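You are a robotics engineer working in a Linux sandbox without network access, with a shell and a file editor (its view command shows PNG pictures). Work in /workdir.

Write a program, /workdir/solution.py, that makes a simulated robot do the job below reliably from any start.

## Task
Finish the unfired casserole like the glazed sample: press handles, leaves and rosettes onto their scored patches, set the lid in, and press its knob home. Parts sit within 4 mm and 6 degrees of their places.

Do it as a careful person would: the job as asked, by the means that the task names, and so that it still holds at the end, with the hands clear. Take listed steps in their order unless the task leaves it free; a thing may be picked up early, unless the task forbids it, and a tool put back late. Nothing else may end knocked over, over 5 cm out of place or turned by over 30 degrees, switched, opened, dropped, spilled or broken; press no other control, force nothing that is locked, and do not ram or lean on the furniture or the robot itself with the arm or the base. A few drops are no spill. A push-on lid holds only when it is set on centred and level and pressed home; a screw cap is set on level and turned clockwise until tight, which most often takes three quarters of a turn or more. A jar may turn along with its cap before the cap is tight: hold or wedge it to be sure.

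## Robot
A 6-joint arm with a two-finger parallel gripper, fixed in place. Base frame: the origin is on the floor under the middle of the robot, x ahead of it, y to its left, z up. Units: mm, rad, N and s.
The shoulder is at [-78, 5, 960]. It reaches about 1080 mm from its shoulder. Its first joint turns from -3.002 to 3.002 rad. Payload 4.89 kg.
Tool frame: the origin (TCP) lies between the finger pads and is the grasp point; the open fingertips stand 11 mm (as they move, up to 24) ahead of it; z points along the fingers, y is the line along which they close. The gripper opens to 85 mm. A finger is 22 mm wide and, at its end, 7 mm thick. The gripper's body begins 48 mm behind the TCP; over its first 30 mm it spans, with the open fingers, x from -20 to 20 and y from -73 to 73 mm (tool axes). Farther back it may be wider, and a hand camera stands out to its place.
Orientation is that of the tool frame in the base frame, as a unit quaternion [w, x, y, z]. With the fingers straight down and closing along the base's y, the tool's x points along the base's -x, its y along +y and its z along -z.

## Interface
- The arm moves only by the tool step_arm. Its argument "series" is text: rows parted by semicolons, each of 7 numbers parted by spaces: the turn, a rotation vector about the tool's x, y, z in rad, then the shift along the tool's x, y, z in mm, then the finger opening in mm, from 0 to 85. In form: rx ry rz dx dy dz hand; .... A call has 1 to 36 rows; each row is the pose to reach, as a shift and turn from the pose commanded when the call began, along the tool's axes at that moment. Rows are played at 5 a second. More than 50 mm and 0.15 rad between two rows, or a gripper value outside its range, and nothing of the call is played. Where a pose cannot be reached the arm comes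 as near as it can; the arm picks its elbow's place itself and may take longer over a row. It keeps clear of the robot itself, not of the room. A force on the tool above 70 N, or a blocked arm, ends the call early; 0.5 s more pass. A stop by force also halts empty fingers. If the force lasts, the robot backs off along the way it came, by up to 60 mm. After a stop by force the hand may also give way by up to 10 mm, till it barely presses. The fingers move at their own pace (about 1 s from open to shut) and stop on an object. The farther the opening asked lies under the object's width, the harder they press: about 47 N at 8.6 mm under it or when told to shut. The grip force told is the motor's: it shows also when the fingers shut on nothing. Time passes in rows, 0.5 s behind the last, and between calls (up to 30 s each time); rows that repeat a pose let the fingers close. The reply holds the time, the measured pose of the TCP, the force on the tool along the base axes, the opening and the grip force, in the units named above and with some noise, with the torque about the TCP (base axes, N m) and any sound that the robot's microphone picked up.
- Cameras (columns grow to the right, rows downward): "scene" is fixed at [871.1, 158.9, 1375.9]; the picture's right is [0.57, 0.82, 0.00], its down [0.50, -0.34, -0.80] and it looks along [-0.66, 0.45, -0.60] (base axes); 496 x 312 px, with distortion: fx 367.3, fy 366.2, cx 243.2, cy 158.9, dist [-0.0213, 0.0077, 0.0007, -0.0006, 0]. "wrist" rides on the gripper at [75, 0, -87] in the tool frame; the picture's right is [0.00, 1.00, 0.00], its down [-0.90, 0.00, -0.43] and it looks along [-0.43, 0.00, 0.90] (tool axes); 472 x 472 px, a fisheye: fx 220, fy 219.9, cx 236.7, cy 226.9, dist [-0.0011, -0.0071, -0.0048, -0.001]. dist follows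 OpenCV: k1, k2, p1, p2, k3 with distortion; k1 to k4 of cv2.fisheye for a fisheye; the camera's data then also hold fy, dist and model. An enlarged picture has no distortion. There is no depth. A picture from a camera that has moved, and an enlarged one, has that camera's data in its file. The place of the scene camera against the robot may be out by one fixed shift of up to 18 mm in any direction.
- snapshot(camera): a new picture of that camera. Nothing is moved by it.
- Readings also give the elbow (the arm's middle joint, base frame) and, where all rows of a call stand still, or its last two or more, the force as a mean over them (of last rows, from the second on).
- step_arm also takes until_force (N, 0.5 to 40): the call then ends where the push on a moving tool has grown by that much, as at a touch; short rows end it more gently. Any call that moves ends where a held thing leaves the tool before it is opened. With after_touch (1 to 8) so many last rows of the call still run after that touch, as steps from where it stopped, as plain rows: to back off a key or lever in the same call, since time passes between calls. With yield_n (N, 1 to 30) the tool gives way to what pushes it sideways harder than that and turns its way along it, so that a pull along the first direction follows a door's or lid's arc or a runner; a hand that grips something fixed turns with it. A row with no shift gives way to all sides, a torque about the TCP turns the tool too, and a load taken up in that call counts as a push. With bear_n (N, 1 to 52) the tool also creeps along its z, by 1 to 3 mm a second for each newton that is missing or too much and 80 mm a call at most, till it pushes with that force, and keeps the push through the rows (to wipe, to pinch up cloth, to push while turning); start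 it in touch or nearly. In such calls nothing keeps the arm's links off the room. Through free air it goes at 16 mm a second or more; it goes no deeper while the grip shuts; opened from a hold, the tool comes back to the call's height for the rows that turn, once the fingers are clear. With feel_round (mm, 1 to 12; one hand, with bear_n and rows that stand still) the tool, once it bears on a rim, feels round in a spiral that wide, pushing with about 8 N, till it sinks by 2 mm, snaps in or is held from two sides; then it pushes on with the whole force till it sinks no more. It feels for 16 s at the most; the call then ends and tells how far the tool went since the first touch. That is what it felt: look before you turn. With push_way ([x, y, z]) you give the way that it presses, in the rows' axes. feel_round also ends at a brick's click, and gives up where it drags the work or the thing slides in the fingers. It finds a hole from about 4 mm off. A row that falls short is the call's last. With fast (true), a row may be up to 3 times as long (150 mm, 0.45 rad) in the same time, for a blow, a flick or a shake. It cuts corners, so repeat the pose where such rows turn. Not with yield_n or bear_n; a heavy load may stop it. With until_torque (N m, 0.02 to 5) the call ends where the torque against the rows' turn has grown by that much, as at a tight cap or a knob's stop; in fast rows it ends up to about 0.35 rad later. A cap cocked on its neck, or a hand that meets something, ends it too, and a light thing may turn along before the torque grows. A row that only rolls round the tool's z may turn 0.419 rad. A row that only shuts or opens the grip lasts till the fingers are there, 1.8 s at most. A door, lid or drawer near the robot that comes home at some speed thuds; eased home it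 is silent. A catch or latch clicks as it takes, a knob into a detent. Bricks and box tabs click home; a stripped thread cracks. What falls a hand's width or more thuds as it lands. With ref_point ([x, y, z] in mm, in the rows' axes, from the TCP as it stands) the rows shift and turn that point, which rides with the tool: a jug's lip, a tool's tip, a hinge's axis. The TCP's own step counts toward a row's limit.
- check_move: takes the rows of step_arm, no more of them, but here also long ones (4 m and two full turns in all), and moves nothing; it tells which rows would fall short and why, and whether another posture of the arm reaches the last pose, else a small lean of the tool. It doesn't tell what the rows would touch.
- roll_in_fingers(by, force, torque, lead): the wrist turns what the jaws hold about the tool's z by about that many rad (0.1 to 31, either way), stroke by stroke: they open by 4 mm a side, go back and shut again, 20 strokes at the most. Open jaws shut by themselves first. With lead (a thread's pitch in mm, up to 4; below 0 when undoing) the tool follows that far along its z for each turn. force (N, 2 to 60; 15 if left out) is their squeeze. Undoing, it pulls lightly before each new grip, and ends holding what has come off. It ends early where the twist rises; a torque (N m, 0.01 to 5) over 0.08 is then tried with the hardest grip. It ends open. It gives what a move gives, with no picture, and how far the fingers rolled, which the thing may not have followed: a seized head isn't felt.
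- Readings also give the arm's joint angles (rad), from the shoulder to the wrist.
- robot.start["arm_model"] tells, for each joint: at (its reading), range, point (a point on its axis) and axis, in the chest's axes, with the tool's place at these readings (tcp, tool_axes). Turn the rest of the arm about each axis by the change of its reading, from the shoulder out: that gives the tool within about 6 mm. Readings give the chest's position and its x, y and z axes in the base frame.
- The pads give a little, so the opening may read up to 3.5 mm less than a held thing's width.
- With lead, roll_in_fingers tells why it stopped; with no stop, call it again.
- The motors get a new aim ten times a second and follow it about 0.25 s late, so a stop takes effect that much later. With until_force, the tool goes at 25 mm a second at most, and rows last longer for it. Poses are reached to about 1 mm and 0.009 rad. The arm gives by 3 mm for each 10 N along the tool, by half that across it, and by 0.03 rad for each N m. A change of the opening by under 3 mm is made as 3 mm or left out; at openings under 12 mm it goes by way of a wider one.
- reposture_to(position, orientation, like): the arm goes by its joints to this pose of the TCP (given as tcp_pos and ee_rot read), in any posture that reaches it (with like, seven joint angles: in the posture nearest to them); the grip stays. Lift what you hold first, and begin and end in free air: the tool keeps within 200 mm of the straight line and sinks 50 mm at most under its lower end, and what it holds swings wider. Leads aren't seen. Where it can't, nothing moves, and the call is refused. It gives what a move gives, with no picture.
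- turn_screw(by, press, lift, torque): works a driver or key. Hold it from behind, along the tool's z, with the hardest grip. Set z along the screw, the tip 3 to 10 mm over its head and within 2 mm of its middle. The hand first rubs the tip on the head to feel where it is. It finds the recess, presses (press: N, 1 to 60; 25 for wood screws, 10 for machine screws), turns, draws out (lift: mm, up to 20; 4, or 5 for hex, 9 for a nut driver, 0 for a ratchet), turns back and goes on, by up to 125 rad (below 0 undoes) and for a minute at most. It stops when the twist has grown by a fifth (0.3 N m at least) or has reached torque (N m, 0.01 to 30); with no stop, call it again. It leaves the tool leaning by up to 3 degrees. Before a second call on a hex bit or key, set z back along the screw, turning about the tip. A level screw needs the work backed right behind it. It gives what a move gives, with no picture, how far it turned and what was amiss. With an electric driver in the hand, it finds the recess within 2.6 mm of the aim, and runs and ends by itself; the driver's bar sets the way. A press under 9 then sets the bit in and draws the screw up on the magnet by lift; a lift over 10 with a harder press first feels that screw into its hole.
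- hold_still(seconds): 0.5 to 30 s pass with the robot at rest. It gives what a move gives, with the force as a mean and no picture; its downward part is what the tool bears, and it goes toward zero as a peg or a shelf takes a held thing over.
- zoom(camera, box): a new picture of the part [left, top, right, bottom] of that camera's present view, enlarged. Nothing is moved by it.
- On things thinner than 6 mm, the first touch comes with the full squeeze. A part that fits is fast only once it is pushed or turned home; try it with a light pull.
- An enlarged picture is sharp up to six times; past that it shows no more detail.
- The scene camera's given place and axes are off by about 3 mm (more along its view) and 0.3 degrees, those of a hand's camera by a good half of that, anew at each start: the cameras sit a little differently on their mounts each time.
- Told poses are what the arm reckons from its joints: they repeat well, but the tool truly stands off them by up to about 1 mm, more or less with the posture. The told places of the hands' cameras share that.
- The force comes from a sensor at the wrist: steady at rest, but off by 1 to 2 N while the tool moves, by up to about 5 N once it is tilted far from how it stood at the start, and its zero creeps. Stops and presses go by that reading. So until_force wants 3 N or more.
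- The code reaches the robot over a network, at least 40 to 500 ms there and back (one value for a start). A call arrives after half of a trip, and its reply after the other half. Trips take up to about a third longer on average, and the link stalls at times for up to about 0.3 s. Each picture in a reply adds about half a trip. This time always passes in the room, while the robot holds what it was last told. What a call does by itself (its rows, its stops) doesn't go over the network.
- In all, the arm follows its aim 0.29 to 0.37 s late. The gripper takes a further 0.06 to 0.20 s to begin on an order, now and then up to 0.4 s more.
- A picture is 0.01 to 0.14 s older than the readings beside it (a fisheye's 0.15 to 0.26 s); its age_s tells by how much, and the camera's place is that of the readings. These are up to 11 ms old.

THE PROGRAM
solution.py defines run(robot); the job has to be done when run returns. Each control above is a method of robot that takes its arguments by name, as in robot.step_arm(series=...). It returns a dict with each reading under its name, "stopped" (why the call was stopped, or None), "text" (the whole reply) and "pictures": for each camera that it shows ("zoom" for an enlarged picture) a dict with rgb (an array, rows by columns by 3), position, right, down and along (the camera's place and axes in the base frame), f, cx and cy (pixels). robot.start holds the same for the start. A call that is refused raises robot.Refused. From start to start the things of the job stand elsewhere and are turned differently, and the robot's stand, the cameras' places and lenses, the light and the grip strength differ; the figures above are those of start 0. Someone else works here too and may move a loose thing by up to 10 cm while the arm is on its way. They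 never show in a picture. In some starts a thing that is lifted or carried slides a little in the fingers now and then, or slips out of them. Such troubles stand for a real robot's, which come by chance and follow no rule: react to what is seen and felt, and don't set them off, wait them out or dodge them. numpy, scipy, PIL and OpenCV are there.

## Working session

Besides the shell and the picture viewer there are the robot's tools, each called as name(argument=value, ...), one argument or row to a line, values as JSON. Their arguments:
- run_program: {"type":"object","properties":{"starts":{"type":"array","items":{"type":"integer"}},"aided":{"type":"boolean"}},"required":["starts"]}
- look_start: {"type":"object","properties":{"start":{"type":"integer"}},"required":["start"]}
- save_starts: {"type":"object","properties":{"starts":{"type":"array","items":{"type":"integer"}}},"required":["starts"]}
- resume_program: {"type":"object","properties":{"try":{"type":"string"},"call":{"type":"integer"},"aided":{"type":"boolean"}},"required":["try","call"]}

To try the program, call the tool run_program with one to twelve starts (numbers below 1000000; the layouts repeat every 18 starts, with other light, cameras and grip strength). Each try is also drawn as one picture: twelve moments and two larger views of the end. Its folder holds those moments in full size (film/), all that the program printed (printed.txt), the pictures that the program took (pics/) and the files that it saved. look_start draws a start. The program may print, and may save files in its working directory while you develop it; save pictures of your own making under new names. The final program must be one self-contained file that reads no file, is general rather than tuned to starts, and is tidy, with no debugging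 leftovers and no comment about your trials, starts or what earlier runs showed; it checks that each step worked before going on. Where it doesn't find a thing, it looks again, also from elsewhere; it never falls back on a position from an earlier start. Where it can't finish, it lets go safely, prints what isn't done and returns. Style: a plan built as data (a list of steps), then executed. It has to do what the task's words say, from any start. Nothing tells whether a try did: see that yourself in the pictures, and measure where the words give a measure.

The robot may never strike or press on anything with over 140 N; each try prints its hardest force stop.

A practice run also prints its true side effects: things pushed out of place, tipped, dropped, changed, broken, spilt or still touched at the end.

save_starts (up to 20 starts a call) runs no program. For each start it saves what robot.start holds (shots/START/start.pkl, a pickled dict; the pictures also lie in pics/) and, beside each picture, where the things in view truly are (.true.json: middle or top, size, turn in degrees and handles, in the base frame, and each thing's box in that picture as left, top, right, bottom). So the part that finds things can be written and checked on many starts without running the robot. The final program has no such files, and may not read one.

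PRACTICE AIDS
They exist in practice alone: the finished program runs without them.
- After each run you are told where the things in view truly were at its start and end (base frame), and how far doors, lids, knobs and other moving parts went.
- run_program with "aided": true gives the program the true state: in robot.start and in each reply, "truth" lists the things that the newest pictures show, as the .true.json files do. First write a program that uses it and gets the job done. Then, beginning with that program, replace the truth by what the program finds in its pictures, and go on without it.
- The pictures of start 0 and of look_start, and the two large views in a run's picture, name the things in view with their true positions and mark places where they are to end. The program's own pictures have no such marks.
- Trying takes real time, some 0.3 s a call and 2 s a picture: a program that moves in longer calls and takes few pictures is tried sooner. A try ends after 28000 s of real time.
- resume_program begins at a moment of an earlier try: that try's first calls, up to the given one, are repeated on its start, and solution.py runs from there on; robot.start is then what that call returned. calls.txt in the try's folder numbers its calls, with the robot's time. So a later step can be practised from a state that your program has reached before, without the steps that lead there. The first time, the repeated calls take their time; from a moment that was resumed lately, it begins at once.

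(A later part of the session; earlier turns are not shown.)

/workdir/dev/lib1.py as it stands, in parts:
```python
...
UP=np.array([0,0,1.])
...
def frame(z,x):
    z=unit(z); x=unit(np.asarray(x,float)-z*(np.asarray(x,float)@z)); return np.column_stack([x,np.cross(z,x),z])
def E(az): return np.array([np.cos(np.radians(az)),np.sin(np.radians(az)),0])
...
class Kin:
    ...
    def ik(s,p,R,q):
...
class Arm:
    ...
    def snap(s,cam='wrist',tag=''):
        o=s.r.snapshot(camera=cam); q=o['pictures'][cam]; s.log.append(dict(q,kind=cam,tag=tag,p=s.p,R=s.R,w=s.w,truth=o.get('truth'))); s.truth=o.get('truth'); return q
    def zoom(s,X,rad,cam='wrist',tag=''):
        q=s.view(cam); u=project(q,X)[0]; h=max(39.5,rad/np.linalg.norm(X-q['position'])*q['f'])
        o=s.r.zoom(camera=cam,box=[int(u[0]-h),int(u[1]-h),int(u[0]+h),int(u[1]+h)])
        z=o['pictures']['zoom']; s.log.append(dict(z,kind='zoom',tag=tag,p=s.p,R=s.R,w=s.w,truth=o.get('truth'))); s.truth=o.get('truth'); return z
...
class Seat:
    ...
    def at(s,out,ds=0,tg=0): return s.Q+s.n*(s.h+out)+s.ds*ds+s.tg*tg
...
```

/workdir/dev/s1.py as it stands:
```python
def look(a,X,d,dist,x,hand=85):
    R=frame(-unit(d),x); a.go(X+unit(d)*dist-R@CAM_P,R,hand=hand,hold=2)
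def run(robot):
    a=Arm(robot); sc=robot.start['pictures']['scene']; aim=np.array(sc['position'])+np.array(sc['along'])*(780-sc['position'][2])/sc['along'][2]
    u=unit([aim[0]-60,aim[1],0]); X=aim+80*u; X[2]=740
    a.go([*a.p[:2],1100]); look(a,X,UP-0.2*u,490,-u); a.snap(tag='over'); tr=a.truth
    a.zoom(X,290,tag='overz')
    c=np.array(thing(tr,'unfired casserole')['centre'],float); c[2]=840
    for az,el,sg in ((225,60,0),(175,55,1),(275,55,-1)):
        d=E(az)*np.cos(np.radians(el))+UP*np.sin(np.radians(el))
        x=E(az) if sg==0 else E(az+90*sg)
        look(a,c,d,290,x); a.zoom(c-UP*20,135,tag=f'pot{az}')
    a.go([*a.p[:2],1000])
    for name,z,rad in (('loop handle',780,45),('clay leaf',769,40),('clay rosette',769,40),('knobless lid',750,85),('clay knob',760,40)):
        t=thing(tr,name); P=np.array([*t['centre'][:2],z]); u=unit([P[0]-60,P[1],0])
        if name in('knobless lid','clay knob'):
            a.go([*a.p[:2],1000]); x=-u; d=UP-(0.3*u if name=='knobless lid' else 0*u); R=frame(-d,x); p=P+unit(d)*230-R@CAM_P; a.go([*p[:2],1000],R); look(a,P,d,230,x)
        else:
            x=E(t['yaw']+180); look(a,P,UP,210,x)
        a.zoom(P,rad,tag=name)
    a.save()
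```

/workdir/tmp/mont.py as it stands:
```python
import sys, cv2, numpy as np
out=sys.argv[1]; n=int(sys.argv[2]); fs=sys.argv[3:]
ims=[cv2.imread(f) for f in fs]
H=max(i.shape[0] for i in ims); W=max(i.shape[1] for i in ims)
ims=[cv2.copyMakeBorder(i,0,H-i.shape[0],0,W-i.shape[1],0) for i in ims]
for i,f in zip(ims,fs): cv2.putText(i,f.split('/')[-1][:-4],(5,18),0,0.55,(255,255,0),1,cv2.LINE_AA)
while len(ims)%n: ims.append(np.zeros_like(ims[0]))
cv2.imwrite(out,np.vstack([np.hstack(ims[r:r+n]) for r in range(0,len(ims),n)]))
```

run_program(
  starts=[0,1,2,3,4,5,6,7,8],
  aided=true,
)

```text
start 0: the program crashed; ended at 5 s after 4 calls; force stops 0; side effects: none; picture: runs/037_start0/film.png
truly, at the start (base frame, mm): loop handle middle [552.0, 565.0, 780.0], turned 46.0 degrees; loop handle middle [609.0, 509.0, 780.0], turned 46.0 degrees; clay leaf middle [496.0, 508.0, 769.0], turned -44.0 degrees; clay leaf middle [553.0, 452.0, 769.0], turned -44.0 degrees; clay rosette middle [440.0, 451.0, 769.0], turned -44.0 degrees; clay rosette middle [497.0, 395.0, 769.0], turned -44.0 degrees; knobless lid middle [312.0, 963.0, 757.0], turned -47.0 degrees; clay knob middle [166.0, 647.0, 754.0], turned -64.0 degrees
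truly, at the end (base frame, mm): loop handle middle [552.0, 565.0, 780.0], turned 46.0 degrees; loop handle middle [609.0, 509.0, 780.0], turned 46.0 degrees; clay leaf middle [496.0, 508.0, 769.0], turned -44.0 degrees; clay leaf middle [553.0, 452.0, 769.0], turned -44.0 degrees; clay rosette middle [440.0, 451.0, 769.0], turned -44.0 degrees; clay rosette middle [497.0, 395.0, 769.0], turned -44.0 degrees; knobless lid middle [312.0, 963.0, 757.0], turned -47.0 degrees; clay knob middle [166.0, 647.0, 754.0], turned -64.0 degrees; unfired casserole middle [385.0, 675.0, 803.0], turned -45.0 degrees
Traceback (most recent call last):
  File "solution.py", line 119, in run
    a.zoom(X,290,tag='overz')
    ~~~~~~^^^^^^^^^^^^^^^^^^^
  File "solution.py", line 88, in zoom
    o=s.r.zoom(camera=cam,box=[int(u[0]-h),int(u[1]-h),int(u[0]+h),int(u[1]+h)])
Refused: -1 is not a number from 0 to 472

start 1: the program crashed; ended at 6 s after 4 calls; force stops 0; side effects: none; picture: runs/037_start1/film.png
truly, at the start (base frame, mm): loop handle middle [456.0, 619.0, 780.0], turned 45.0 degrees; loop handle middle [513.0, 562.0, 780.0], turned 45.0 degrees; clay leaf middle [400.0, 562.0, 769.0], turned -45.0 degrees; clay leaf middle [456.0, 506.0, 769.0], turned -45.0 degrees; clay rosette middle [343.0, 506.0, 769.0], turned -45.0 degrees; clay rosette middle [400.0, 449.0, 769.0], turned -45.0 degrees; knobless lid middle [158.0, 972.0, 757.0], turned 125.0 degrees; clay knob middle [91.0, 802.0, 754.0], turned 90.0 degrees; white witness cone middle [-73.0, 874.0, 774.0], turned -45.0 degrees; pink witness cone middle [-48.0, 900.0, 774.0], turned -45.0 degrees; dark cone rack middle [-49.0, 898.0, 748.0], turned 45.0 degrees; three-point stilt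 middle [-150.0, 946.0, 746.0], turned -45.0 degrees
truly, at the end (base frame, mm): loop handle middle [456.0, 619.0, 780.0], turned 45.0 degrees; loop handle middle [513.0, 562.0, 780.0], turned 45.0 degrees; clay leaf middle [400.0, 562.0, 769.0], turned -45.0 degrees; clay leaf middle [456.0, 506.0, 769.0], turned -45.0 degrees; clay rosette middle [343.0, 506.0, 769.0], turned -45.0 degrees; clay rosette middle [400.0, 449.0, 769.0], turned -45.0 degrees; knobless lid middle [158.0, 972.0, 757.0], turned 125.0 degrees; clay knob middle [91.0, 802.0, 754.0], turned 90.0 degrees; unfired casserole middle [279.0, 711.0, 803.0], turned -45.0 degrees
Traceback (most recent call last):
  File "solution.py", line 119, in run
    a.zoom(X,290,tag='overz')
    ~~~~~~^^^^^^^^^^^^^^^^^^^
  File "solution.py", line 88, in zoom
    o=s.r.zoom(camera=cam,box=[int(u[0]-h),int(u[1]-h),int(u[0]+h),int(u[1]+h)])
Refused: -1 is not a number from 0 to 472

start 2: the program crashed; ended at 4 s after 4 calls; force stops 0; side effects: none; picture: runs/037_start2/film.png
truly, at the start (base frame, mm): loop handle middle [603.0, 555.0, 780.0], turned 45.0 degrees; loop handle middle [659.0, 499.0, 780.0], turned 45.0 degrees; clay leaf middle [546.0, 499.0, 769.0], turned -45.0 degrees; clay leaf middle [603.0, 442.0, 769.0], turned -45.0 degrees; clay rosette middle [490.0, 442.0, 769.0], turned -45.0 degrees; clay rosette middle [546.0, 386.0, 769.0], turned -45.0 degrees; knobless lid middle [229.0, 756.0, 757.0], turned -74.0 degrees; clay knob middle [130.0, 658.0, 754.0], turned 113.0 degrees; unfired casserole middle [385.0, 605.0, 803.0], turned -45.0 degrees; slate slab middle [575.0, 470.0, 752.0], turned -45.0 degrees
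truly, at the end (base frame, mm): loop handle middle [603.0, 555.0, 780.0], turned 45.0 degrees; loop handle middle [659.0, 499.0, 780.0], turned 45.0 degrees; clay leaf middle [546.0, 499.0, 769.0], turned -45.0 degrees; clay leaf middle [603.0, 442.0, 769.0], turned -45.0 degrees; clay rosette middle [490.0, 442.0, 769.0], turned -45.0 degrees; clay rosette middle [546.0, 386.0, 769.0], turned -45.0 degrees; knobless lid middle [229.0, 756.0, 757.0], turned -74.0 degrees; clay knob middle [130.0, 658.0, 754.0], turned 113.0 degrees; unfired casserole middle [385.0, 605.0, 803.0], turned -45.0 degrees; glazed sample middle [527.0, 916.0, 929.0], turned -45.0 degrees
Traceback (most recent call last):
  File "solution.py", line 119, in run
    a.zoom(X,290,tag='overz')
    ~~~~~~^^^^^^^^^^^^^^^^^^^
  File "solution.py", line 88, in zoom
    o=s.r.zoom(camera=cam,box=[int(u[0]-h),int(u[1]-h),int(u[0]+h),int(u[1]+h)])
Refused: -1 is not a number from 0 to 472

start 3: the program crashed; ended at 5 s after 4 calls; force stops 0; side effects: none; picture: runs/037_start3/film.png
truly, at the start (base frame, mm): loop handle middle [491.0, 531.0, 780.0], turned 47.0 degrees; loop handle middle [549.0, 476.0, 780.0], turned 47.0 degrees; clay leaf middle [436.0, 473.0, 769.0], turned -43.0 degrees; clay leaf middle [494.0, 418.0, 769.0], turned -43.0 degrees; clay rosette middle [381.0, 414.0, 769.0], turned -43.0 degrees; clay rosette middle [439.0, 360.0, 769.0], turned -43.0 degrees; knobless lid middle [178.0, 781.0, 757.0], turned 127.0 degrees; clay knob middle [242.0, 463.0, 754.0], turned 2.0 degrees; slate slab middle [465.0, 445.0, 752.0], turned -43.0 degrees; red tape gun middle [633.0, 271.0, 769.0], turned 55.0 degrees; unfired casserole middle [315.0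, 605.0, 803.0], turned -45.0 degrees
truly, at the end (base frame, mm): loop handle middle [491.0, 531.0, 780.0], turned 47.0 degrees; loop handle middle [549.0, 476.0, 780.0], turned 47.0 degrees; clay leaf middle [436.0, 473.0, 769.0], turned -43.0 degrees; clay leaf middle [494.0, 418.0, 769.0], turned -43.0 degrees; clay rosette middle [381.0, 414.0, 769.0], turned -43.0 degrees; clay rosette middle [439.0, 360.0, 769.0], turned -43.0 degrees; knobless lid middle [178.0, 781.0, 757.0], turned 127.0 degrees; clay knob middle [242.0, 463.0, 754.0], turned 2.0 degrees; unfired casserole middle [315.0, 605.0, 803.0], turned -45.0 degrees; slate slab middle [465.0, 445.0, 752.0], turned -43.0 degrees
Traceback (most recent call last):
  File "solution.py", line 119, in run
    a.zoom(X,290,tag='overz')
    ~~~~~~^^^^^^^^^^^^^^^^^^^
  File "solution.py", line 88, in zoom
    o=s.r.zoom(camera=cam,box=[int(u[0]-h),int(u[1]-h),int(u[0]+h),int(u[1]+h)])
Refused: -1 is not a number from 0 to 472

start 4: the program crashed; ended at 6 s after 4 calls; force stops 0; side effects: none; picture: runs/037_start4/film.png
truly, at the start (base frame, mm): loop handle middle [579.0, 536.0, 780.0], turned 41.0 degrees; loop handle middle [631.0, 475.0, 780.0], turned 41.0 degrees; clay leaf middle [519.0, 484.0, 769.0], turned -49.0 degrees; clay leaf middle [571.0, 423.0, 769.0], turned -49.0 degrees; clay rosette middle [458.0, 432.0, 769.0], turned -49.0 degrees; clay rosette middle [510.0, 371.0, 769.0], turned -49.0 degrees; knobless lid middle [273.0, 820.0, 757.0], turned -163.0 degrees; clay knob middle [195.0, 584.0, 754.0], turned -146.0 degrees; red tape gun middle [704.0, 271.0, 769.0], turned 55.0 degrees
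truly, at the end (base frame, mm): loop handle middle [579.0, 536.0, 780.0], turned 41.0 degrees; loop handle middle [631.0, 475.0, 780.0], turned 41.0 degrees; clay leaf middle [519.0, 484.0, 769.0], turned -49.0 degrees; clay leaf middle [571.0, 423.0, 769.0], turned -49.0 degrees; clay rosette middle [458.0, 432.0, 769.0], turned -49.0 degrees; clay rosette middle [510.0, 371.0, 769.0], turned -49.0 degrees; knobless lid middle [273.0, 820.0, 757.0], turned -163.0 degrees; clay knob middle [195.0, 584.0, 754.0], turned -146.0 degrees; unfired casserole middle [385.0, 605.0, 803.0], turned -45.0 degrees
Traceback (most recent call last):
  File "solution.py", line 119, in run
    a.zoom(X,290,tag='overz')
    ~~~~~~^^^^^^^^^^^^^^^^^^^
  File "solution.py", line 88, in zoom
    o=s.r.zoom(camera=cam,box=[int(u[0]-h),int(u[1]-h),int(u[0]+h),int(u[1]+h)])
Refused: -1 is not a number from 0 to 472

start 5: the program crashed; ended at 5 s after 4 calls; force stops 0; side effects: none; picture: runs/037_start5/film.png
truly, at the start (base frame, mm): loop handle middle [559.0, 577.0, 780.0], turned 45.0 degrees; loop handle middle [615.0, 521.0, 780.0], turned 45.0 degrees; clay leaf middle [502.0, 521.0, 769.0], turned -45.0 degrees; clay leaf middle [558.0, 464.0, 769.0], turned -45.0 degrees; clay rosette middle [445.0, 465.0, 769.0], turned -45.0 degrees; clay rosette middle [502.0, 408.0, 769.0], turned -45.0 degrees; knobless lid middle [204.0, 827.0, 757.0], turned -85.0 degrees; clay knob middle [282.0, 475.0, 754.0], turned -115.0 degrees; red tape gun middle [668.0, 306.0, 769.0], turned 55.0 degrees; brown carton left bottom flap middle [755.0, 69.0, 748.0], turned to 0.0 degrees (shut 90.0, open 0.0); brown carton front bottom flap middle [770.0, 49.0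, 742.0], turned to 0.0 degrees (shut 90.0, open 0.0); brown carton left wall middle [810.0, 124.0, 748.0], turned to 2.0 degrees (shut 90.0, open 0.0)
truly, at the end (base frame, mm): loop handle middle [559.0, 577.0, 780.0], turned 45.0 degrees; loop handle middle [615.0, 521.0, 780.0], turned 45.0 degrees; clay leaf middle [502.0, 521.0, 769.0], turned -45.0 degrees; clay leaf middle [558.0, 464.0, 769.0], turned -45.0 degrees; clay rosette middle [445.0, 465.0, 769.0], turned -45.0 degrees; clay rosette middle [502.0, 408.0, 769.0], turned -45.0 degrees; knobless lid middle [204.0, 827.0, 757.0], turned -85.0 degrees; clay knob middle [282.0, 475.0, 754.0], turned -115.0 degrees; unfired casserole middle [350.0, 640.0, 803.0], turned -45.0 degrees; glazed sample middle [491.0, 951.0, 929.0], turned -45.0 degrees; slate slab middle [530.0, 493.0, 752.0], turned -45.0 degrees
truly, parts that move: brown carton left bottom flap turns from 90 (shut) to 0 (open) degrees: 0 at the start, 0 to 0 on the way, 0 at the end; brown carton front bottom flap turns from 90 (shut) to 0 (open) degrees: 0 at the start, 0 to 0 on the way, 0 at the end; brown carton left wall turns from 90 (shut) to 0 (open) degrees: 2 at the start, 2 to 2 on the way, 2 at the end
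Traceback (most recent call last):
  File "solution.py", line 119, in run
    a.zoom(X,290,tag='overz')
    ~~~~~~^^^^^^^^^^^^^^^^^^^
  File "solution.py", line 88, in zoom
    o=s.r.zoom(camera=cam,box=[int(u[0]-h),int(u[1]-h),int(u[0]+h),int(u[1]+h)])
Refused: -1 is not a number from 0 to 472

start 6: the program ran to its end; ended at 41 s after 25 calls; force stops 0; side effects: none; picture: runs/037_start6/film.png
truly, at the start (base frame, mm): loop handle middle [346.0, 592.0, 780.0], turned 49.0 degrees; loop handle middle [407.0, 540.0, 780.0], turned 49.0 degrees; clay leaf middle [294.0, 531.0, 769.0], turned -41.0 degrees; clay leaf middle [355.0, 479.0, 769.0], turned -41.0 degrees; clay rosette middle [242.0, 471.0, 769.0], turned -41.0 degrees; clay rosette middle [303.0, 418.0, 769.0], turned -41.0 degrees; knobless lid middle [75.0, 887.0, 757.0], turned 58.0 degrees; clay knob middle [-133.0, 759.0, 754.0], turned -142.0 degrees; unfired casserole middle [173.0, 675.0, 803.0], turned -45.0 degrees; slate slab middle [325.0, 505.0, 752.0], turned -41.0 degrees
truly, at the end (base frame, mm): knobless lid middle [75.0, 887.0, 757.0], turned 58.0 degrees; clay knob middle [-133.0, 759.0, 754.0], turned -142.0 degrees; white witness cone middle [-179.0, 839.0, 774.0], turned -45.0 degrees; pink witness cone middle [-154.0, 864.0, 774.0], turned -45.0 degrees; yellow witness cone middle [-129.0, 890.0, 774.0], turned -45.0 degrees; dark cone rack middle [-156.0, 863.0, 748.0], turned 45.0 degrees; three-point stilt middle [-256.0, 911.0, 746.0], turned -45.0 degrees; little red lid middle [-180.0, 965.0, 753.0], turned -45.0 degrees; little red pot middle [-54.0, 1030.0, 769.0], turned -45.0 degrees; three-point stilt middle [-320.0, 974.0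, 746.0], turned -45.0 degrees; little red lid middle [-251.0, 1036.0, 753.0], turned -45.0 degrees; little red pot middle [-150.0, 1126.0, 769.0], turned -45.0 degrees; dark tile rack middle [-394.0, 1042.0, 748.0], turned 45.0 degrees; unfired casserole middle [173.0, 675.0, 803.0], turned -45.0 degrees
truly, parts that move: brown carton left bottom flap turns from 90 (shut) to 0 (open) degrees: 0 at the start, 0 to 0 on the way, 0 at the end; brown carton left wall turns from 90 (shut) to 0 (open) degrees: 2 at the start, 2 to 2 on the way, 2 at the end

start 7: the program crashed; ended at 5 s after 4 calls; force stops 0; side effects: none; picture: runs/037_start7/film.png
truly, at the start (base frame, mm): loop handle middle [449.0, 559.0, 780.0], turned 51.0 degrees; loop handle middle [512.0, 508.0, 780.0], turned 51.0 degrees; clay leaf middle [399.0, 496.0, 769.0], turned -39.0 degrees; clay leaf middle [461.0, 446.0, 769.0], turned -39.0 degrees; clay rosette middle [349.0, 434.0, 769.0], turned -39.0 degrees; clay rosette middle [411.0, 384.0, 769.0], turned -39.0 degrees; knobless lid middle [243.0, 919.0, 757.0], turned 118.0 degrees; clay knob middle [142.0, 728.0, 754.0], turned 5.0 degrees; red tape gun middle [633.0, 342.0, 769.0], turned 55.0 degrees; brown carton left bottom flap middle [719.0, 104.0, 748.0], turned to 0.0 degrees (shut 90.0, open 0.0); brown carton front bottom flap middle [734.0, 84.0, 742.0], turned to 0.0 degrees (shut 90.0, open 0.0); brown carton left wall middle [774.0, 159.0, 748.0], turned to 2.0 degrees (shut 90.0, open 0.0); brown carton middle [792.0, 141.0, 742.0], turned -45.0 degrees; brown carton left top flap middle [829.0, 214.0, 748.0], turned to 0.0 degrees (shut 90.0, open 0.0)
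truly, at the end (base frame, mm): loop handle middle [449.0, 559.0, 780.0], turned 51.0 degrees; loop handle middle [512.0, 508.0, 780.0], turned 51.0 degrees; clay leaf middle [399.0, 496.0, 769.0], turned -39.0 degrees; clay leaf middle [461.0, 446.0, 769.0], turned -39.0 degrees; clay rosette middle [349.0, 434.0, 769.0], turned -39.0 degrees; clay rosette middle [411.0, 384.0, 769.0], turned -39.0 degrees; knobless lid middle [243.0, 919.0, 757.0], turned 118.0 degrees; clay knob middle [142.0, 728.0, 754.0], turned 5.0 degrees; unfired casserole middle [315.0, 675.0, 803.0], turned -45.0 degrees; slate slab middle [430.0, 471.0, 752.0], turned -39.0 degrees; glazed sample middle [456.0, 986.0, 929.0], turned -45.0 degrees
truly, parts that move: brown carton left bottom flap turns from 90 (shut) to 0 (open) degrees: 0 at the start, 0 to 0 on the way, 0 at the end; brown carton front bottom flap turns from 90 (shut) to 0 (open) degrees: 0 at the start, 0 to 0 on the way, 0 at the end; brown carton left wall turns from 90 (shut) to 0 (open) degrees: 2 at the start, 2 to 2 on the way, 2 at the end; brown carton left top flap turns from 90 (shut) to 0 (open) degrees: 0 at the start, 0 to 0 on the way, 0 at the end
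Traceback (most recent call last):
  File "solution.py", line 119, in run
    a.zoom(X,290,tag='overz')
    ~~~~~~^^^^^^^^^^^^^^^^^^^
  File "solution.py", line 88, in zoom
    o=s.r.zoom(camera=cam,box=[int(u[0]-h),int(u[1]-h),int(u[0]+h),int(u[1]+h)])
Refused: -1 is not a number from 0 to 472

start 8: the program crashed; ended at 5 s after 4 calls; force stops 0; side effects: none; picture: runs/037_start8/film.png
truly, at the start (base frame, mm): loop handle middle [489.0, 575.0, 780.0], turned 44.0 degrees; loop handle middle [545.0, 518.0, 780.0], turned 44.0 degrees; clay leaf middle [432.0, 519.0, 769.0], turned -46.0 degrees; clay leaf middle [488.0, 462.0, 769.0], turned -46.0 degrees; clay rosette middle [375.0, 463.0, 769.0], turned -46.0 degrees; clay rosette middle [431.0, 406.0, 769.0], turned -46.0 degrees; knobless lid middle [152.0, 845.0, 757.0], turned -50.0 degrees; clay knob middle [105.0, 686.0, 754.0], turned -137.0 degrees; slate slab middle [460.0, 491.0, 752.0], turned -46.0 degrees; unfired casserole middle [315.0, 675.0, 803.0], turned -45.0 degrees
truly, at the end (base frame, mm): loop handle middle [489.0, 575.0, 780.0], turned 44.0 degrees; loop handle middle [545.0, 518.0, 780.0], turned 44.0 degrees; clay leaf middle [432.0, 519.0, 769.0], turned -46.0 degrees; clay leaf middle [488.0, 462.0, 769.0], turned -46.0 degrees; clay rosette middle [375.0, 463.0, 769.0], turned -46.0 degrees; clay rosette middle [431.0, 406.0, 769.0], turned -46.0 degrees; knobless lid middle [152.0, 845.0, 757.0], turned -50.0 degrees; clay knob middle [105.0, 686.0, 754.0], turned -137.0 degrees; unfired casserole middle [315.0, 675.0, 803.0], turned -45.0 degrees; slate slab middle [460.0, 491.0, 752.0], turned -46.0 degrees
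Traceback (most recent call last):
  File "solution.py", line 119, in run
    a.zoom(X,290,tag='overz')
    ~~~~~~^^^^^^^^^^^^^^^^^^^
  File "solution.py", line 88, in zoom
    o=s.r.zoom(camera=cam,box=[int(u[0]-h),int(u[1]-h),int(u[0]+h),int(u[1]+h)])
Refused: -1 is not a number from 0 to 472
```

```bash
cd /workdir; python3 - <<'E'
import re
s=open('dev/lib1.py').read()
s=s.replace("o=s.r.zoom(camera=cam,box=[int(u[0]-h),int(u[1]-h),int(u[0]+h),int(u[1]+h)])","h=min(h,235); u=np.clip(u,h,471.9-h); o=s.r.zoom(camera=cam,box=[int(u[0]-h),int(u[1]-h),int(u[0]+h),int(u[1]+h)])")
open('dev/lib1.py','w').write(s)
E
cat dev/lib1.py dev/s1.py > solution.py; ls runs/037_start6/pics/*.png; python3 tmp/mont.py tmp/m.png 4 $(ls runs/037_start6/pics/*.png | tail -n +3)
```

```text
runs/037_start6/pics/000_scene.png
runs/037_start6/pics/000_wrist.png
runs/037_start6/pics/003_wrist.png
runs/037_start6/pics/004_zoom.png
runs/037_start6/pics/007_zoom.png
runs/037_start6/pics/010_zoom.png
runs/037_start6/pics/012_zoom.png
runs/037_start6/pics/016_zoom.png
runs/037_start6/pics/019_zoom.png
runs/037_start6/pics/021_zoom.png
runs/037_start6/pics/026_zoom.png
runs/037_start6/pics/031_zoom.png
```

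View /workdir/tmp/m.png

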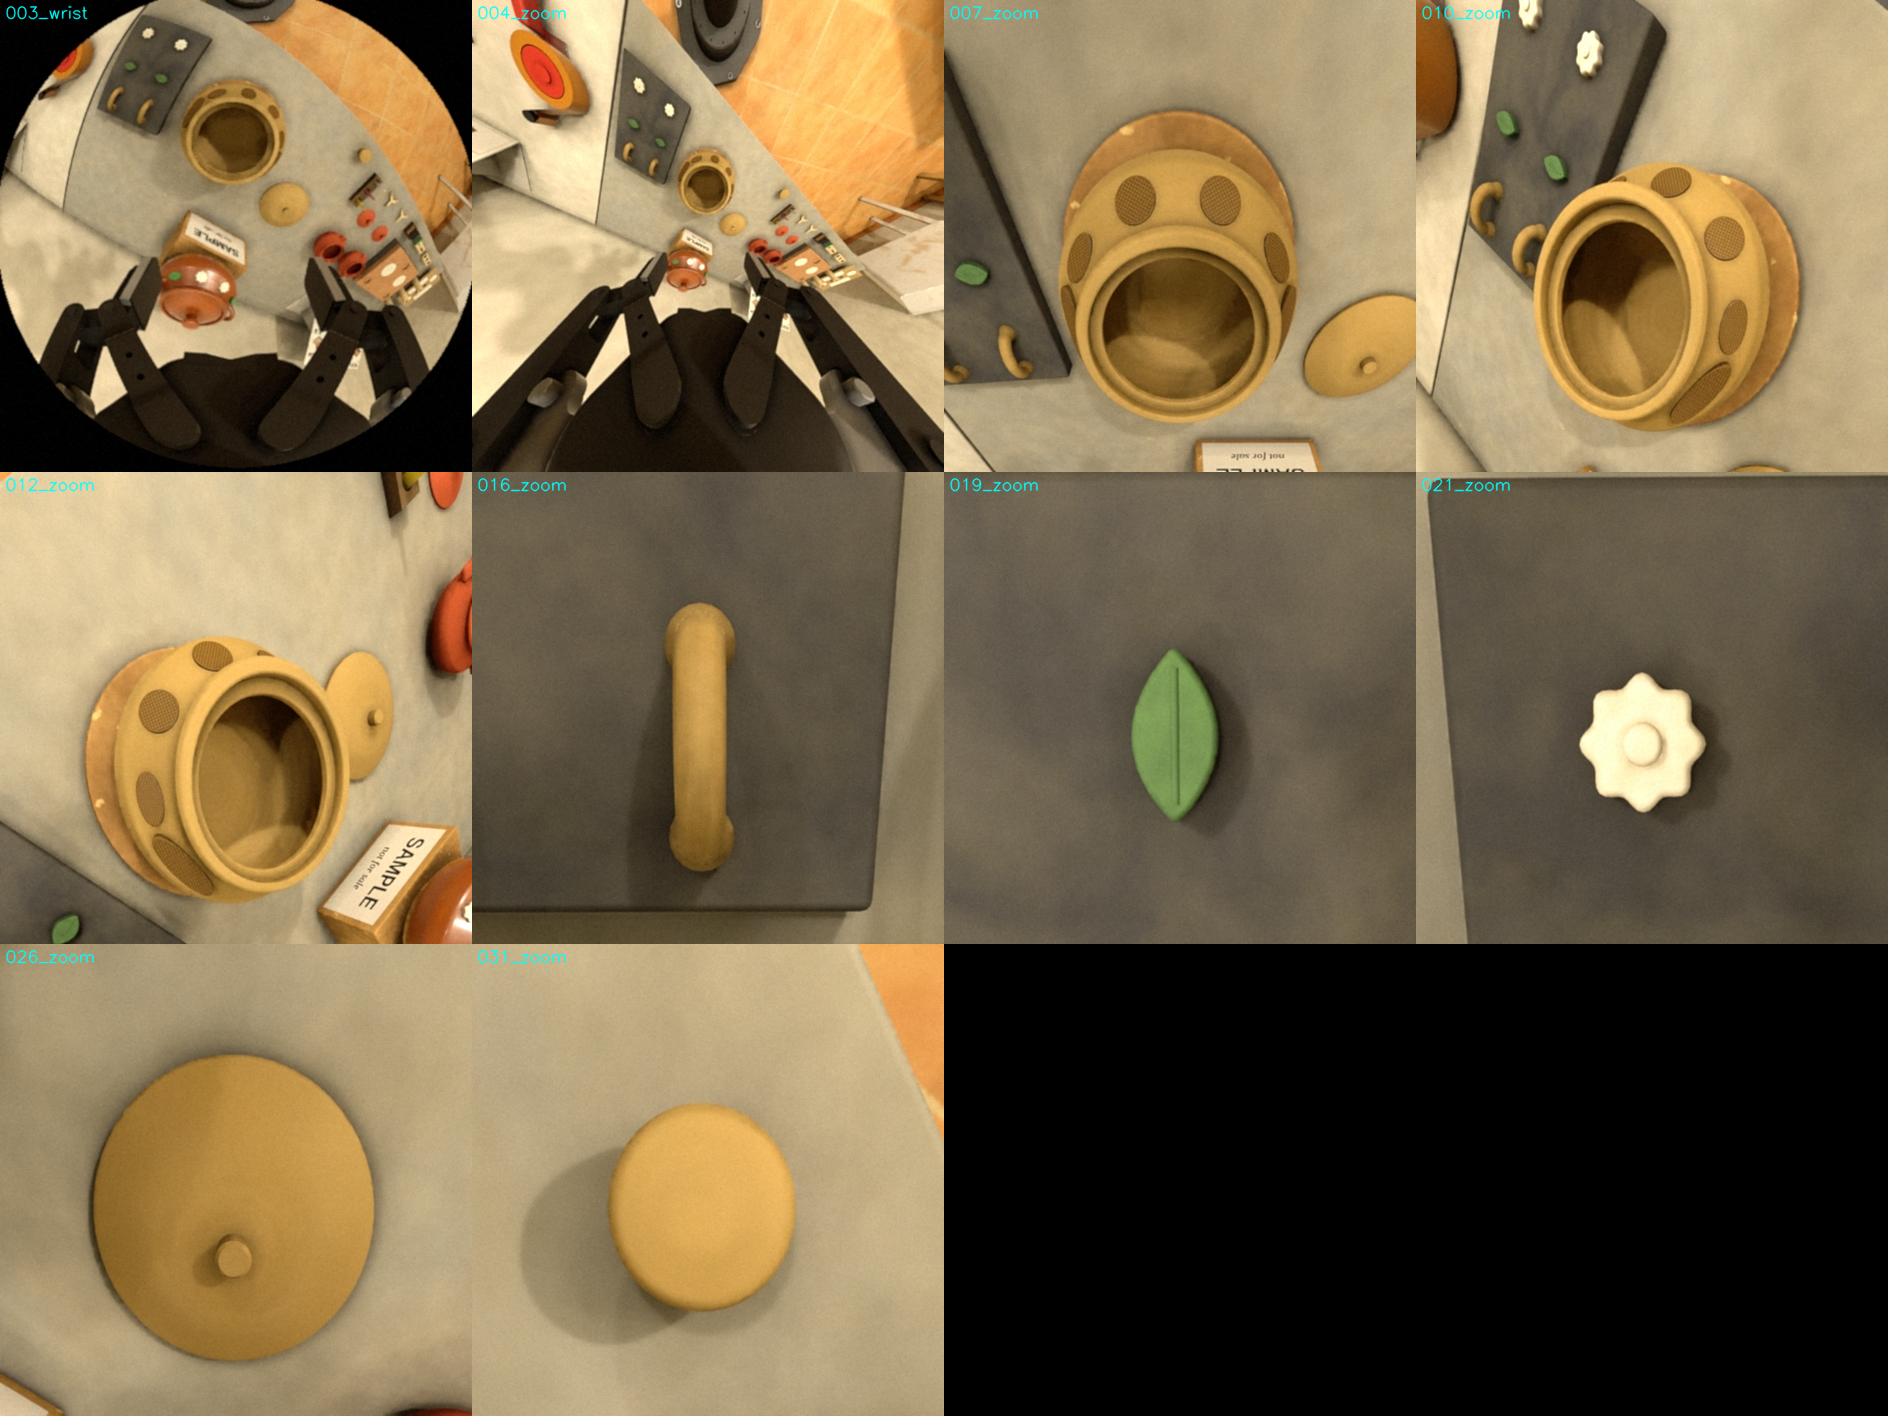

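```bash
cd /workdir; python3 - <<'E'
s=open('dev/s1.py').read()
s=s.replace("look(a,X,UP-0.2*u,490,-u); a.snap(tag='over'); tr=a.truth\n    a.zoom(X,290,tag='overz')","look(a,X-40*u,UP,510,-u); a.snap(tag='over'); tr=a.truth+robot.start['truth']")
s=s.replace("    for az,el,sg in","    look(a,c,UP,400,E(250)); a.snap(tag='over2'); tr=a.truth+tr\n    for az,el,sg in")
open('dev/s1.py','w').write(s)
E
cat dev/lib1.py dev/s1.py > solution.py
```

```text
(no output)
```

run_program(
  starts=[0],
  aided=true,
)

```text
start 0: the program crashed; ended at 27 s after 20 calls; force stops 0; side effects: none; picture: runs/038_start0/film.png
truly, at the start (base frame, mm): loop handle middle [552.0, 565.0, 780.0], turned 46.0 degrees; loop handle middle [609.0, 509.0, 780.0], turned 46.0 degrees; clay leaf middle [496.0, 508.0, 769.0], turned -44.0 degrees; clay leaf middle [553.0, 452.0, 769.0], turned -44.0 degrees; clay rosette middle [440.0, 451.0, 769.0], turned -44.0 degrees; clay rosette middle [497.0, 395.0, 769.0], turned -44.0 degrees; knobless lid middle [312.0, 963.0, 757.0], turned -47.0 degrees; clay knob middle [166.0, 647.0, 754.0], turned -64.0 degrees
truly, at the end (base frame, mm): loop handle middle [552.0, 565.0, 780.0], turned 46.0 degrees; loop handle middle [609.0, 509.0, 780.0], turned 46.0 degrees; clay leaf middle [496.0, 508.0, 769.0], turned -44.0 degrees; clay leaf middle [553.0, 452.0, 769.0], turned -44.0 degrees; clay rosette middle [440.0, 451.0, 769.0], turned -44.0 degrees; clay rosette middle [497.0, 395.0, 769.0], turned -44.0 degrees; knobless lid middle [312.0, 963.0, 757.0], turned -47.0 degrees; slate slab middle [525.0, 480.0, 752.0], turned -44.0 degrees; red tape gun middle [704.0, 342.0, 769.0], turned 55.0 degrees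; unfired casserole middle [385.0, 675.0, 803.0], turned -45.0 degrees
short [ 411.  745. 1153.] [-33.  -7.   1.]
short [ 359.  649. 1053.] [-31.  -8.   1.]
short [ 276.  760. 1006.] [-33.  -9.   1.]
short [ 470.  566. 1006.] [-29.  -5.   1.]
short [ 441.  560. 1000.] [-29.  -6.   0.]
short [604. 619. 903.] [-30.  -2.   1.]
short [550. 456. 892.] [-27.  -3.   0.]
short [494. 399. 892.] [-26.  -5.   0.]
short [ 468.  394. 1000.] [-27.  -6.  -0.]
unreachable [ 320.  993. 1000.] [ 1.18  0.89  1.89 -1.15  1.53 -0.14]
Traceback (most recent call last):
  File "solution.py", line 129, in run
    a.go([*a.p[:2],1000]); x=-u; d=UP-(0.3*u if name=='knobless lid' else 0*u); R=frame(-d,x); p=P+unit(d)*230-R@CAM_P; a.go([*p[:2],1000],R); look(a,P,d,230,x)
                                                                                                                        ~~~~^^^^^^^^^^^^^^^^^
  File "solution.py", line 75, in go
    o=s.play(ps[i:i+36],**kw)
  File "solution.py", line 58, in play
    o=s.take(s.r.step_arm(series=rows,**kw))
             ~~~~~~~~~~~~^^^^^^^^^^^^^^^^^^
Refused: row 35 steps farther than a row can; nothing moved
```

```bash
cd /workdir; cat > tmp/reach.py <<'E'
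exec(open('dev/lib1.py').read())
import time
st=pickle.load(open('shots/0/start.pkl','rb')); k=Kin(st); q0=np.array(st['joint angles'])[k.use]
print([ (s,np.round(pickle.load(open(f'shots/{s}/start.pkl','rb'))['chest position'],0).tolist()) for s in range(0,18,3)])
u=E(60)
for z in (790,850,900,950,1000,1100,1160):
    row=[]
    for tilt in (0,10,20,30,45):
        R=frame(-UP*np.cos(np.radians(tilt))+u*np.sin(np.radians(tilt)),-u); q=q0
        for r in range(500,1200,10):
            q1,ok=k.ik(np.array([60,0,z])+u*r,R,q)
            if not ok: break
            q=q1
        row.append(r-10)
    print(z,row)
t=time.time(); k.ik(np.array([300,600,900.]),frame(-UP,E(200)),q0); print(time.time()-t)
for pot in ((385,675),(279,711),(173,675),(315,605)):
    for az in (135,171,207,243,279,315):
        s=Seat(None,pot,az,38 if az in(135,315) else 27); out=[]
        for sg in (1,-1):
            R=frame(-s.n,sg*s.tg); r=[k.ik(s.at(o,0,t),R,q0) for o,t in ((0,0),(25,0),(50,0),(45,-sg*75))]
            out.append((''.join('y' if ok else '-' for q,ok in r),r[0][0][3:].round(2).tolist()))
        print(pot,az,out)
E
python3 tmp/reach.py
```

```text
[(0, [0.0, 0.0, 960.0]), (3, [0.0, 0.0, 960.0]), (6, [0.0, -0.0, 960.0]), (9, [0.0, 0.0, 960.0]), (12, [-0.0, 0.0, 960.0]), (15, [0.0, -0.0, 960.0])]
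790 [920, 960, 1000, 1030, 1060]
850 [910, 960, 990, 1030, 1060]
900 [900, 950, 990, 1020, 1060]
950 [890, 940, 980, 1020, 1060]
1000 [870, 920, 970, 1010, 1050]
1100 [830, 880, 930, 970, 1030]
1160 [790, 850, 900, 950, 1010]
0.0008530616760253906
(385, 675) 135 [('yy--', [1.24, 2.24, 0.65]), ('yy-y', [1.24, 2.24, -2.49])]
(385, 675) 171 [('yyyy', [2.35, 2.35, -0.14]), ('y---', [2.35, 2.35, 3.0])]
(385, 675) 207 [('yyyy', [3.25, 2.05, -1.02]), ('yyyy', [3.25, 2.05, 2.12])]
(385, 675) 243 [('yyyy', [3.52, 1.39, -1.75]), ('yyyy', [3.52, 1.39, 1.39])]
(385, 675) 279 [('yyyy', [2.97, 0.87, -2.58]), ('yyyy', [2.97, 0.87, 0.56])]
(385, 675) 315 [('yyyy', [1.95, 0.81, 2.8]), ('yyyy', [1.95, 0.81, -0.34])]
(279, 711) 135 [('----', [0.85, 2.18, 0.79]), ('---y', [0.71, 2.19, -2.36])]
(279, 711) 171 [('yyyy', [2.1, 2.35, 0.07]), ('--yy', [2.1, 2.35, -3.07])]
(279, 711) 207 [('yyyy', [3.09, 2.17, -0.82]), ('yyyy', [3.09, 2.17, 2.32])]
(279, 711) 243 [('yyyy', [3.54, 1.56, -1.58]), ('yyyy', [3.54, 1.56, 1.56])]
(279, 711) 279 [('yyyy', [3.18, 0.95, -2.37]), ('yyyy', [3.18, 0.95, 0.78])]
(279, 711) 315 [('yyyy', [2.18, 0.79, 2.99]), ('yyyy', [2.18, 0.79, -0.15])]
(173, 675) 135 [('yy--', [1.05, 2.12, 0.91]), ('yy-y', [1.05, 2.12, -2.24])]
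(173, 675) 171 [('yyyy', [1.97, 2.34, 0.27]), ('yyyy', [1.97, 2.34, -2.87])]
(173, 675) 207 [('yyyy', [2.98, 2.25, -0.62]), ('yyyy', [2.98, 2.25, 2.52])]
(173, 675) 243 [('yyyy', [3.61, 1.7, -1.44]), ('yyyy', [3.61, 1.7, 1.7])]
(173, 675) 279 [('yyyy', [3.39, 1.01, -2.25]), ('yyyy', [3.39, 1.01, 0.9])]
(173, 675) 315 [('--yy', [2.4, 0.79, 3.09]), ('yyyy', [2.4, 0.79, -0.06])]
(315, 605) 135 [('yyyy', [1.44, 2.22, 0.72]), ('yyyy', [1.44, 2.22, -2.42])]
(315, 605) 171 [('yyyy', [2.38, 2.36, -0.03]), ('----', [2.38, 2.36, 3.11])]
(315, 605) 207 [('yyyy', [3.33, 2.1, -0.94]), ('yyyy', [3.33, 2.1, 2.2])]
(315, 605) 243 [('yyyy', [3.69, 1.41, -1.74]), ('yyyy', [3.69, 1.41, 1.4])]
(315, 605) 279 [('yyyy', [3.08, 0.85, -2.64]), ('yyyy', [3.08, 0.85, 0.51])]
(315, 605) 315 [('yyyy', [2.06, 0.82, 2.75]), ('yyyy', [2.06, 0.82, -0.39])]
```

```bash
mkdir -p /workdir/src; cd /workdir; cat > src/a_base.py <<'E'
"""Finish the unfired casserole: press on handles, leaves and rosettes, set the lid in, press its knob home.

Lengths are in mm, angles in rad unless said otherwise, and poses are 4 x 4 matrices in the base frame.
"""
from dataclasses import dataclass

import cv2
import numpy as np
from scipy import ndimage
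from scipy.optimize import least_squares
from scipy.spatial.transform import Rotation

# ---------------------------------------------------------------- geometry

UP = np.array([0.0, 0.0, 1.0])
inv = np.linalg.inv
norm = np.linalg.norm
rad = np.radians


def unit(v):
    v = np.asarray(v, float)
    return v / norm(v, axis=-1, keepdims=True)


def level(angle):
    """Level unit vector(s) with this bearing."""
    return np.stack([np.cos(angle), np.sin(angle), np.zeros_like(angle, float)], -1)


def bearing(v):
    return np.arctan2(v[1], v[0])


def wrap(angle, period=2 * np.pi):
    return (angle + period / 2) % period - period / 2


def pose(place=(0, 0, 0), turn=(0, 0, 0)):
    T = np.eye(4)
    T[:3, :3], T[:3, 3] = Rotation.from_rotvec(turn).as_matrix(), place
    return T


def frame(place, z, x):
    """The pose at place with this z axis, and its x axis as near to x as can be."""
    z = unit(z)
    y = unit(np.cross(z, x))
    T = pose(place)
    T[:3, :3] = np.column_stack([np.cross(y, z), y, z])
    return T


def moved(T, shift):
    return pose(shift) @ T


def at_height(T, z):
    return moved(T, UP * (z - T[2, 3]))


def apply(T, points):
    return np.asarray(points) @ T[:3, :3].T + T[:3, 3]


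def turn_of(T):
    return Rotation.from_matrix(T[:3, :3]).as_rotvec()


# ---------------------------------------------------------------- arm


class Trouble(Exception):
    """A step did not work out; it may be tried again."""


class Slipped(Trouble):
    """The held thing has left the fingers."""


class Arm:
    """Moves the tool through poses, and knows which poses it can reach."""

    def __init__(self, robot):
        self.robot = robot
        start, model = robot.start, robot.start["arm_model"]
        chest = pose(start["chest position"])
        chest[:3, :3] = np.transpose(start["chest axes"])
        self.joints = [i for i, axis in enumerate(model["axis"]) if norm(axis) > 0.5]
        self.zero = np.array(model["at"])[self.joints]
        self.limits = np.array(model["range"])[self.joints]
        self.points = apply(chest, model["point"])[self.joints]
        self.axes = unit(np.array(model["axis"])[self.joints] @ chest[:3, :3].T)
        self.home = chest @ frame(model["tcp"], model["tool_axes"][2], model["tool_axes"][0])
        self.read(start)
        self.aim, self.hand = self.tool, 85.0

    def read(self, reply):
        w, x, y, z = reply["ee_rot"]
        self.tool = pose(reply["tcp_pos"], Rotation.from_quat([x, y, z, w]).as_rotvec())
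        self.angles = np.array(reply["joint angles"])[self.joints]
        self.force = np.array(reply.get("mean force", reply["force"]))
        self.width, self.squeeze = reply["grip_width"], reply["finger_force"]

    def outward(self, place):
        """The level direction from the robot to a place."""
        return level(bearing(place - self.points[0]))

    def forward(self, angles):
        """The tool's pose at these joint angles, and its Jacobian."""
        T, axes, points = np.eye(4), [], []
        for axis, point, angle in zip(self.axes, self.points, angles - self.zero):
            axes.append(T[:3, :3] @ axis)
            points.append(apply(T, point))
            T = T @ pose(point, axis * angle) @ pose(-point)
        T = T @ self.home
        return T, np.hstack([np.cross(axes, T[:3, 3] - points), 300 * np.array(axes)]).T

    def solve(self, goal):
        """Joint angles for a pose in the arm's present posture, or None."""
        angles = self.angles.copy()
        for _ in range(50):
            T, jacobian = self.forward(angles)
            error = np.r_[goal[:3, 3] - T[:3, 3], 300 * turn_of(goal @ inv(T))]
            if norm(error) < 0.3:
                angles[-1] = wrap(angles[-1])
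                return angles if abs(angles[-1]) < self.limits[-1, 1] - 0.05 else None
            step = np.linalg.solve(jacobian.T @ jacobian + 25 * np.eye(6), jacobian.T @ error)
            angles += step / max(1, abs(step).max() / 0.35)
            angles[:-1] = np.clip(angles[:-1], *self.limits[:-1].T)
        return None

    def reaches(self, *goals, spare=15):
        """Whether all these poses can be reached, with some reach to spare."""
        return all(self.solve(moved(T, self.outward(T[:3, 3]) * extra)) is not None
                   for T in goals for extra in (spare, 0))

    def play(self, poses, hand=None, **options):
        """One step_arm call through these poses; gives its reply."""
        self.hand = self.hand if hand is None else hand
        steps = [inv(self.aim) @ T for T in poses]
        rows = (" ".join(f"{v:.4f}" for v in (*turn_of(S), *S[:3, 3], self.hand)) for S in steps)
        reply = self.robot.step_arm(series=";".join(rows), **options)
        self.read(reply)
        self.aim = self.tool if reply["stopped"] or "bear_n" in options else poses[-1]
        if "left the tool" in (reply["stopped"] or ""):
            raise Slipped("it slipped out of the fingers")
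        return reply

    def still(self, rows=4, hand=None, **options):
        return self.play([self.aim] * rows, hand, **options)

    def path(self, goals, step):
        """Rows along straight lines through the goals; wide turns go the way that the joints allow."""
        rows, last, angles = [], self.aim, self.angles
        for goal in goals:
            turn = turn_of(inv(last) @ goal)
            count = int(np.ceil(max(norm(goal[:3, 3] - last[:3, 3]) / step, norm(turn) / 0.12, 1)))
            ends = self.solve(goal)
            if ends is None:
                raise Trouble("a pose is out of reach")
            by_joints = abs(ends - angles).max() > 0.4
            if by_joints:
                count = max(count, int(np.ceil(abs(ends - angles).sum() / 0.1)))
            for share in np.arange(1, count) / count:
                T = self.forward(angles + (ends - angles) * share)[0] if by_joints else last @ pose(turn=turn * share)
                T[:3, 3] = last[:3, 3] + (goal[:3, 3] - last[:3, 3]) * share
                rows.append(T)
            rows.append(goal)
            last, angles = goal, ends
        return rows

    def move(self, *goals, hand=None, step=40, touch=None):
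        """Go through the goals. With touch (N) it stops at a contact, and tells whether there was one."""
        rows = self.path(goals, step) + [goals[-1]]
        options = {"until_force": touch} if touch else {}
        for first in range(0, len(rows), 36):
            stopped = self.play(rows[first:first + 36], hand, **options)["stopped"]
            if stopped and touch:
                return True
            if stopped:
                raise Trouble(f"the arm was stopped: {stopped}")
        miss = self.tool[:3, 3] - self.aim[:3, 3]
        if norm(miss) > 6:
            self.aim = self.tool
            raise Trouble("the arm fell short")
        self.aim = moved(self.aim, miss / 2)
        return False

    def rise(self, z):
        if self.tool[2, 3] < z - 5:
            self.move(at_height(self.aim, z))
E
cat > tmp/t1.py <<'E'
exec(open('src/a_base.py').read())
import pickle
class R: start=pickle.load(open('shots/0/start.pkl','rb'))
a=Arm(R)
for pot in ((385,675),(279,711),(173,675),(244,675)):
    az=rad(135); n=unit(level(az)+UP); Q=np.array([*pot,833])+87.6*level(az)
    for lean in (0,10,15,20,25,30):
        T=frame(Q,n,level(az+np.pi/2)); G=pose((0,0,27),(0,rad(lean),0))@frame((0,0,11),-UP,(1,0,0))
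        print(pot,lean,[a.reaches(moved(T@G,n*o)) for o in (0,25,50,70)],a.solve(moved(T@G,n*0)))
E
python3 tmp/t1.py
```

```text
(385, 675) 0 [True, False, False, False] [1.27949599 1.19284421 0.48763554 1.23765994 2.24286527 0.65097789]
(385, 675) 10 [True, True, True, True] [1.30154427 1.04665823 0.82901269 1.60577156 2.33432825 0.55254619]
(385, 675) 15 [True, True, True, True] [1.31094494 0.99956994 0.95747058 1.78488456 2.37574027 0.48996691]
(385, 675) 20 [True, True, True, True] [1.31907241 0.96473756 1.06960499 1.96888788 2.41303486 0.41714085]
(385, 675) 25 [True, True, True, True] [1.32578257 0.94150762 1.16748144 2.1599828  2.44502174 0.33336724]
(385, 675) 30 [True, True, True, True] [1.33092374 0.92969213 1.25162445 2.35877886 2.47031541 0.23848206]
(279, 711) 0 [False, False, False, False] None
(279, 711) 10 [True, True, False, False] [1.43171913 1.16178592 0.57112502 1.34962598 2.29236037 0.71998916]
(279, 711) 15 [True, True, True, False] [1.44379985 1.09377936 0.73590755 1.52712876 2.34438639 0.6734208 ]
(279, 711) 20 [True, True, True, True] [1.45480262 1.04357526 0.87162799 1.70162073 2.39408882 0.61707602]
(279, 711) 25 [True, True, True, True] [1.46457462 1.00660731 0.98889818 1.88093502 2.44057273 0.54926941]
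(279, 711) 30 [True, True, True, True] [1.47297396 0.98186557 1.09089427 2.06903488 2.48264799 0.46830282]
(173, 675) 0 [True, False, False, False] [1.5193261  1.20380129 0.43279356 1.04643328 2.12366589 0.90592651]
(173, 675) 10 [True, True, True, False] [1.55198917 1.06342118 0.74539927 1.33395644 2.2422243  0.86258411]
(173, 675) 15 [True, True, True, True] [1.56716793 1.01364598 0.86777075 1.47054814 2.30114387 0.83177392]
(173, 675) 20 [True, True, True, True] [1.58139202 0.97260049 0.97888111 1.61078934 2.35930362 0.79302698]
(173, 675) 25 [True, True, True, True] [1.59451599 0.93970403 1.08113025 1.75841679 2.41611784 0.7445074 ]
(173, 675) 30 [True, True, True, True] [1.6063813  0.91519856 1.17544625 1.91698953 2.47076392 0.68391968]
(244, 675) 0 [True, False, False, False] [1.43793544 1.17076044 0.50875991 1.13379707 2.16747285 0.82419203]
(244, 675) 10 [True, True, True, True] [1.46739153 1.03692706 0.81268817 1.43779559 2.27855197 0.76353275]
(244, 675) 15 [True, True, True, True] [1.48081529 0.98927652 0.93435026 1.58712009 2.33270602 0.72228224]
(244, 675) 20 [True, True, True, True] [1.49318168 0.95100677 1.0444489  1.74192626 2.3851695  0.67175987]
(244, 675) 25 [True, True, True, True] [1.50433952 0.92186512 1.14480061 1.9056778  2.43510565 0.61014566]
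(244, 675) 30 [True, True, True, True] [1.5141249  0.90234419 1.23572967 2.08128575 2.48140005 0.53543976]
```

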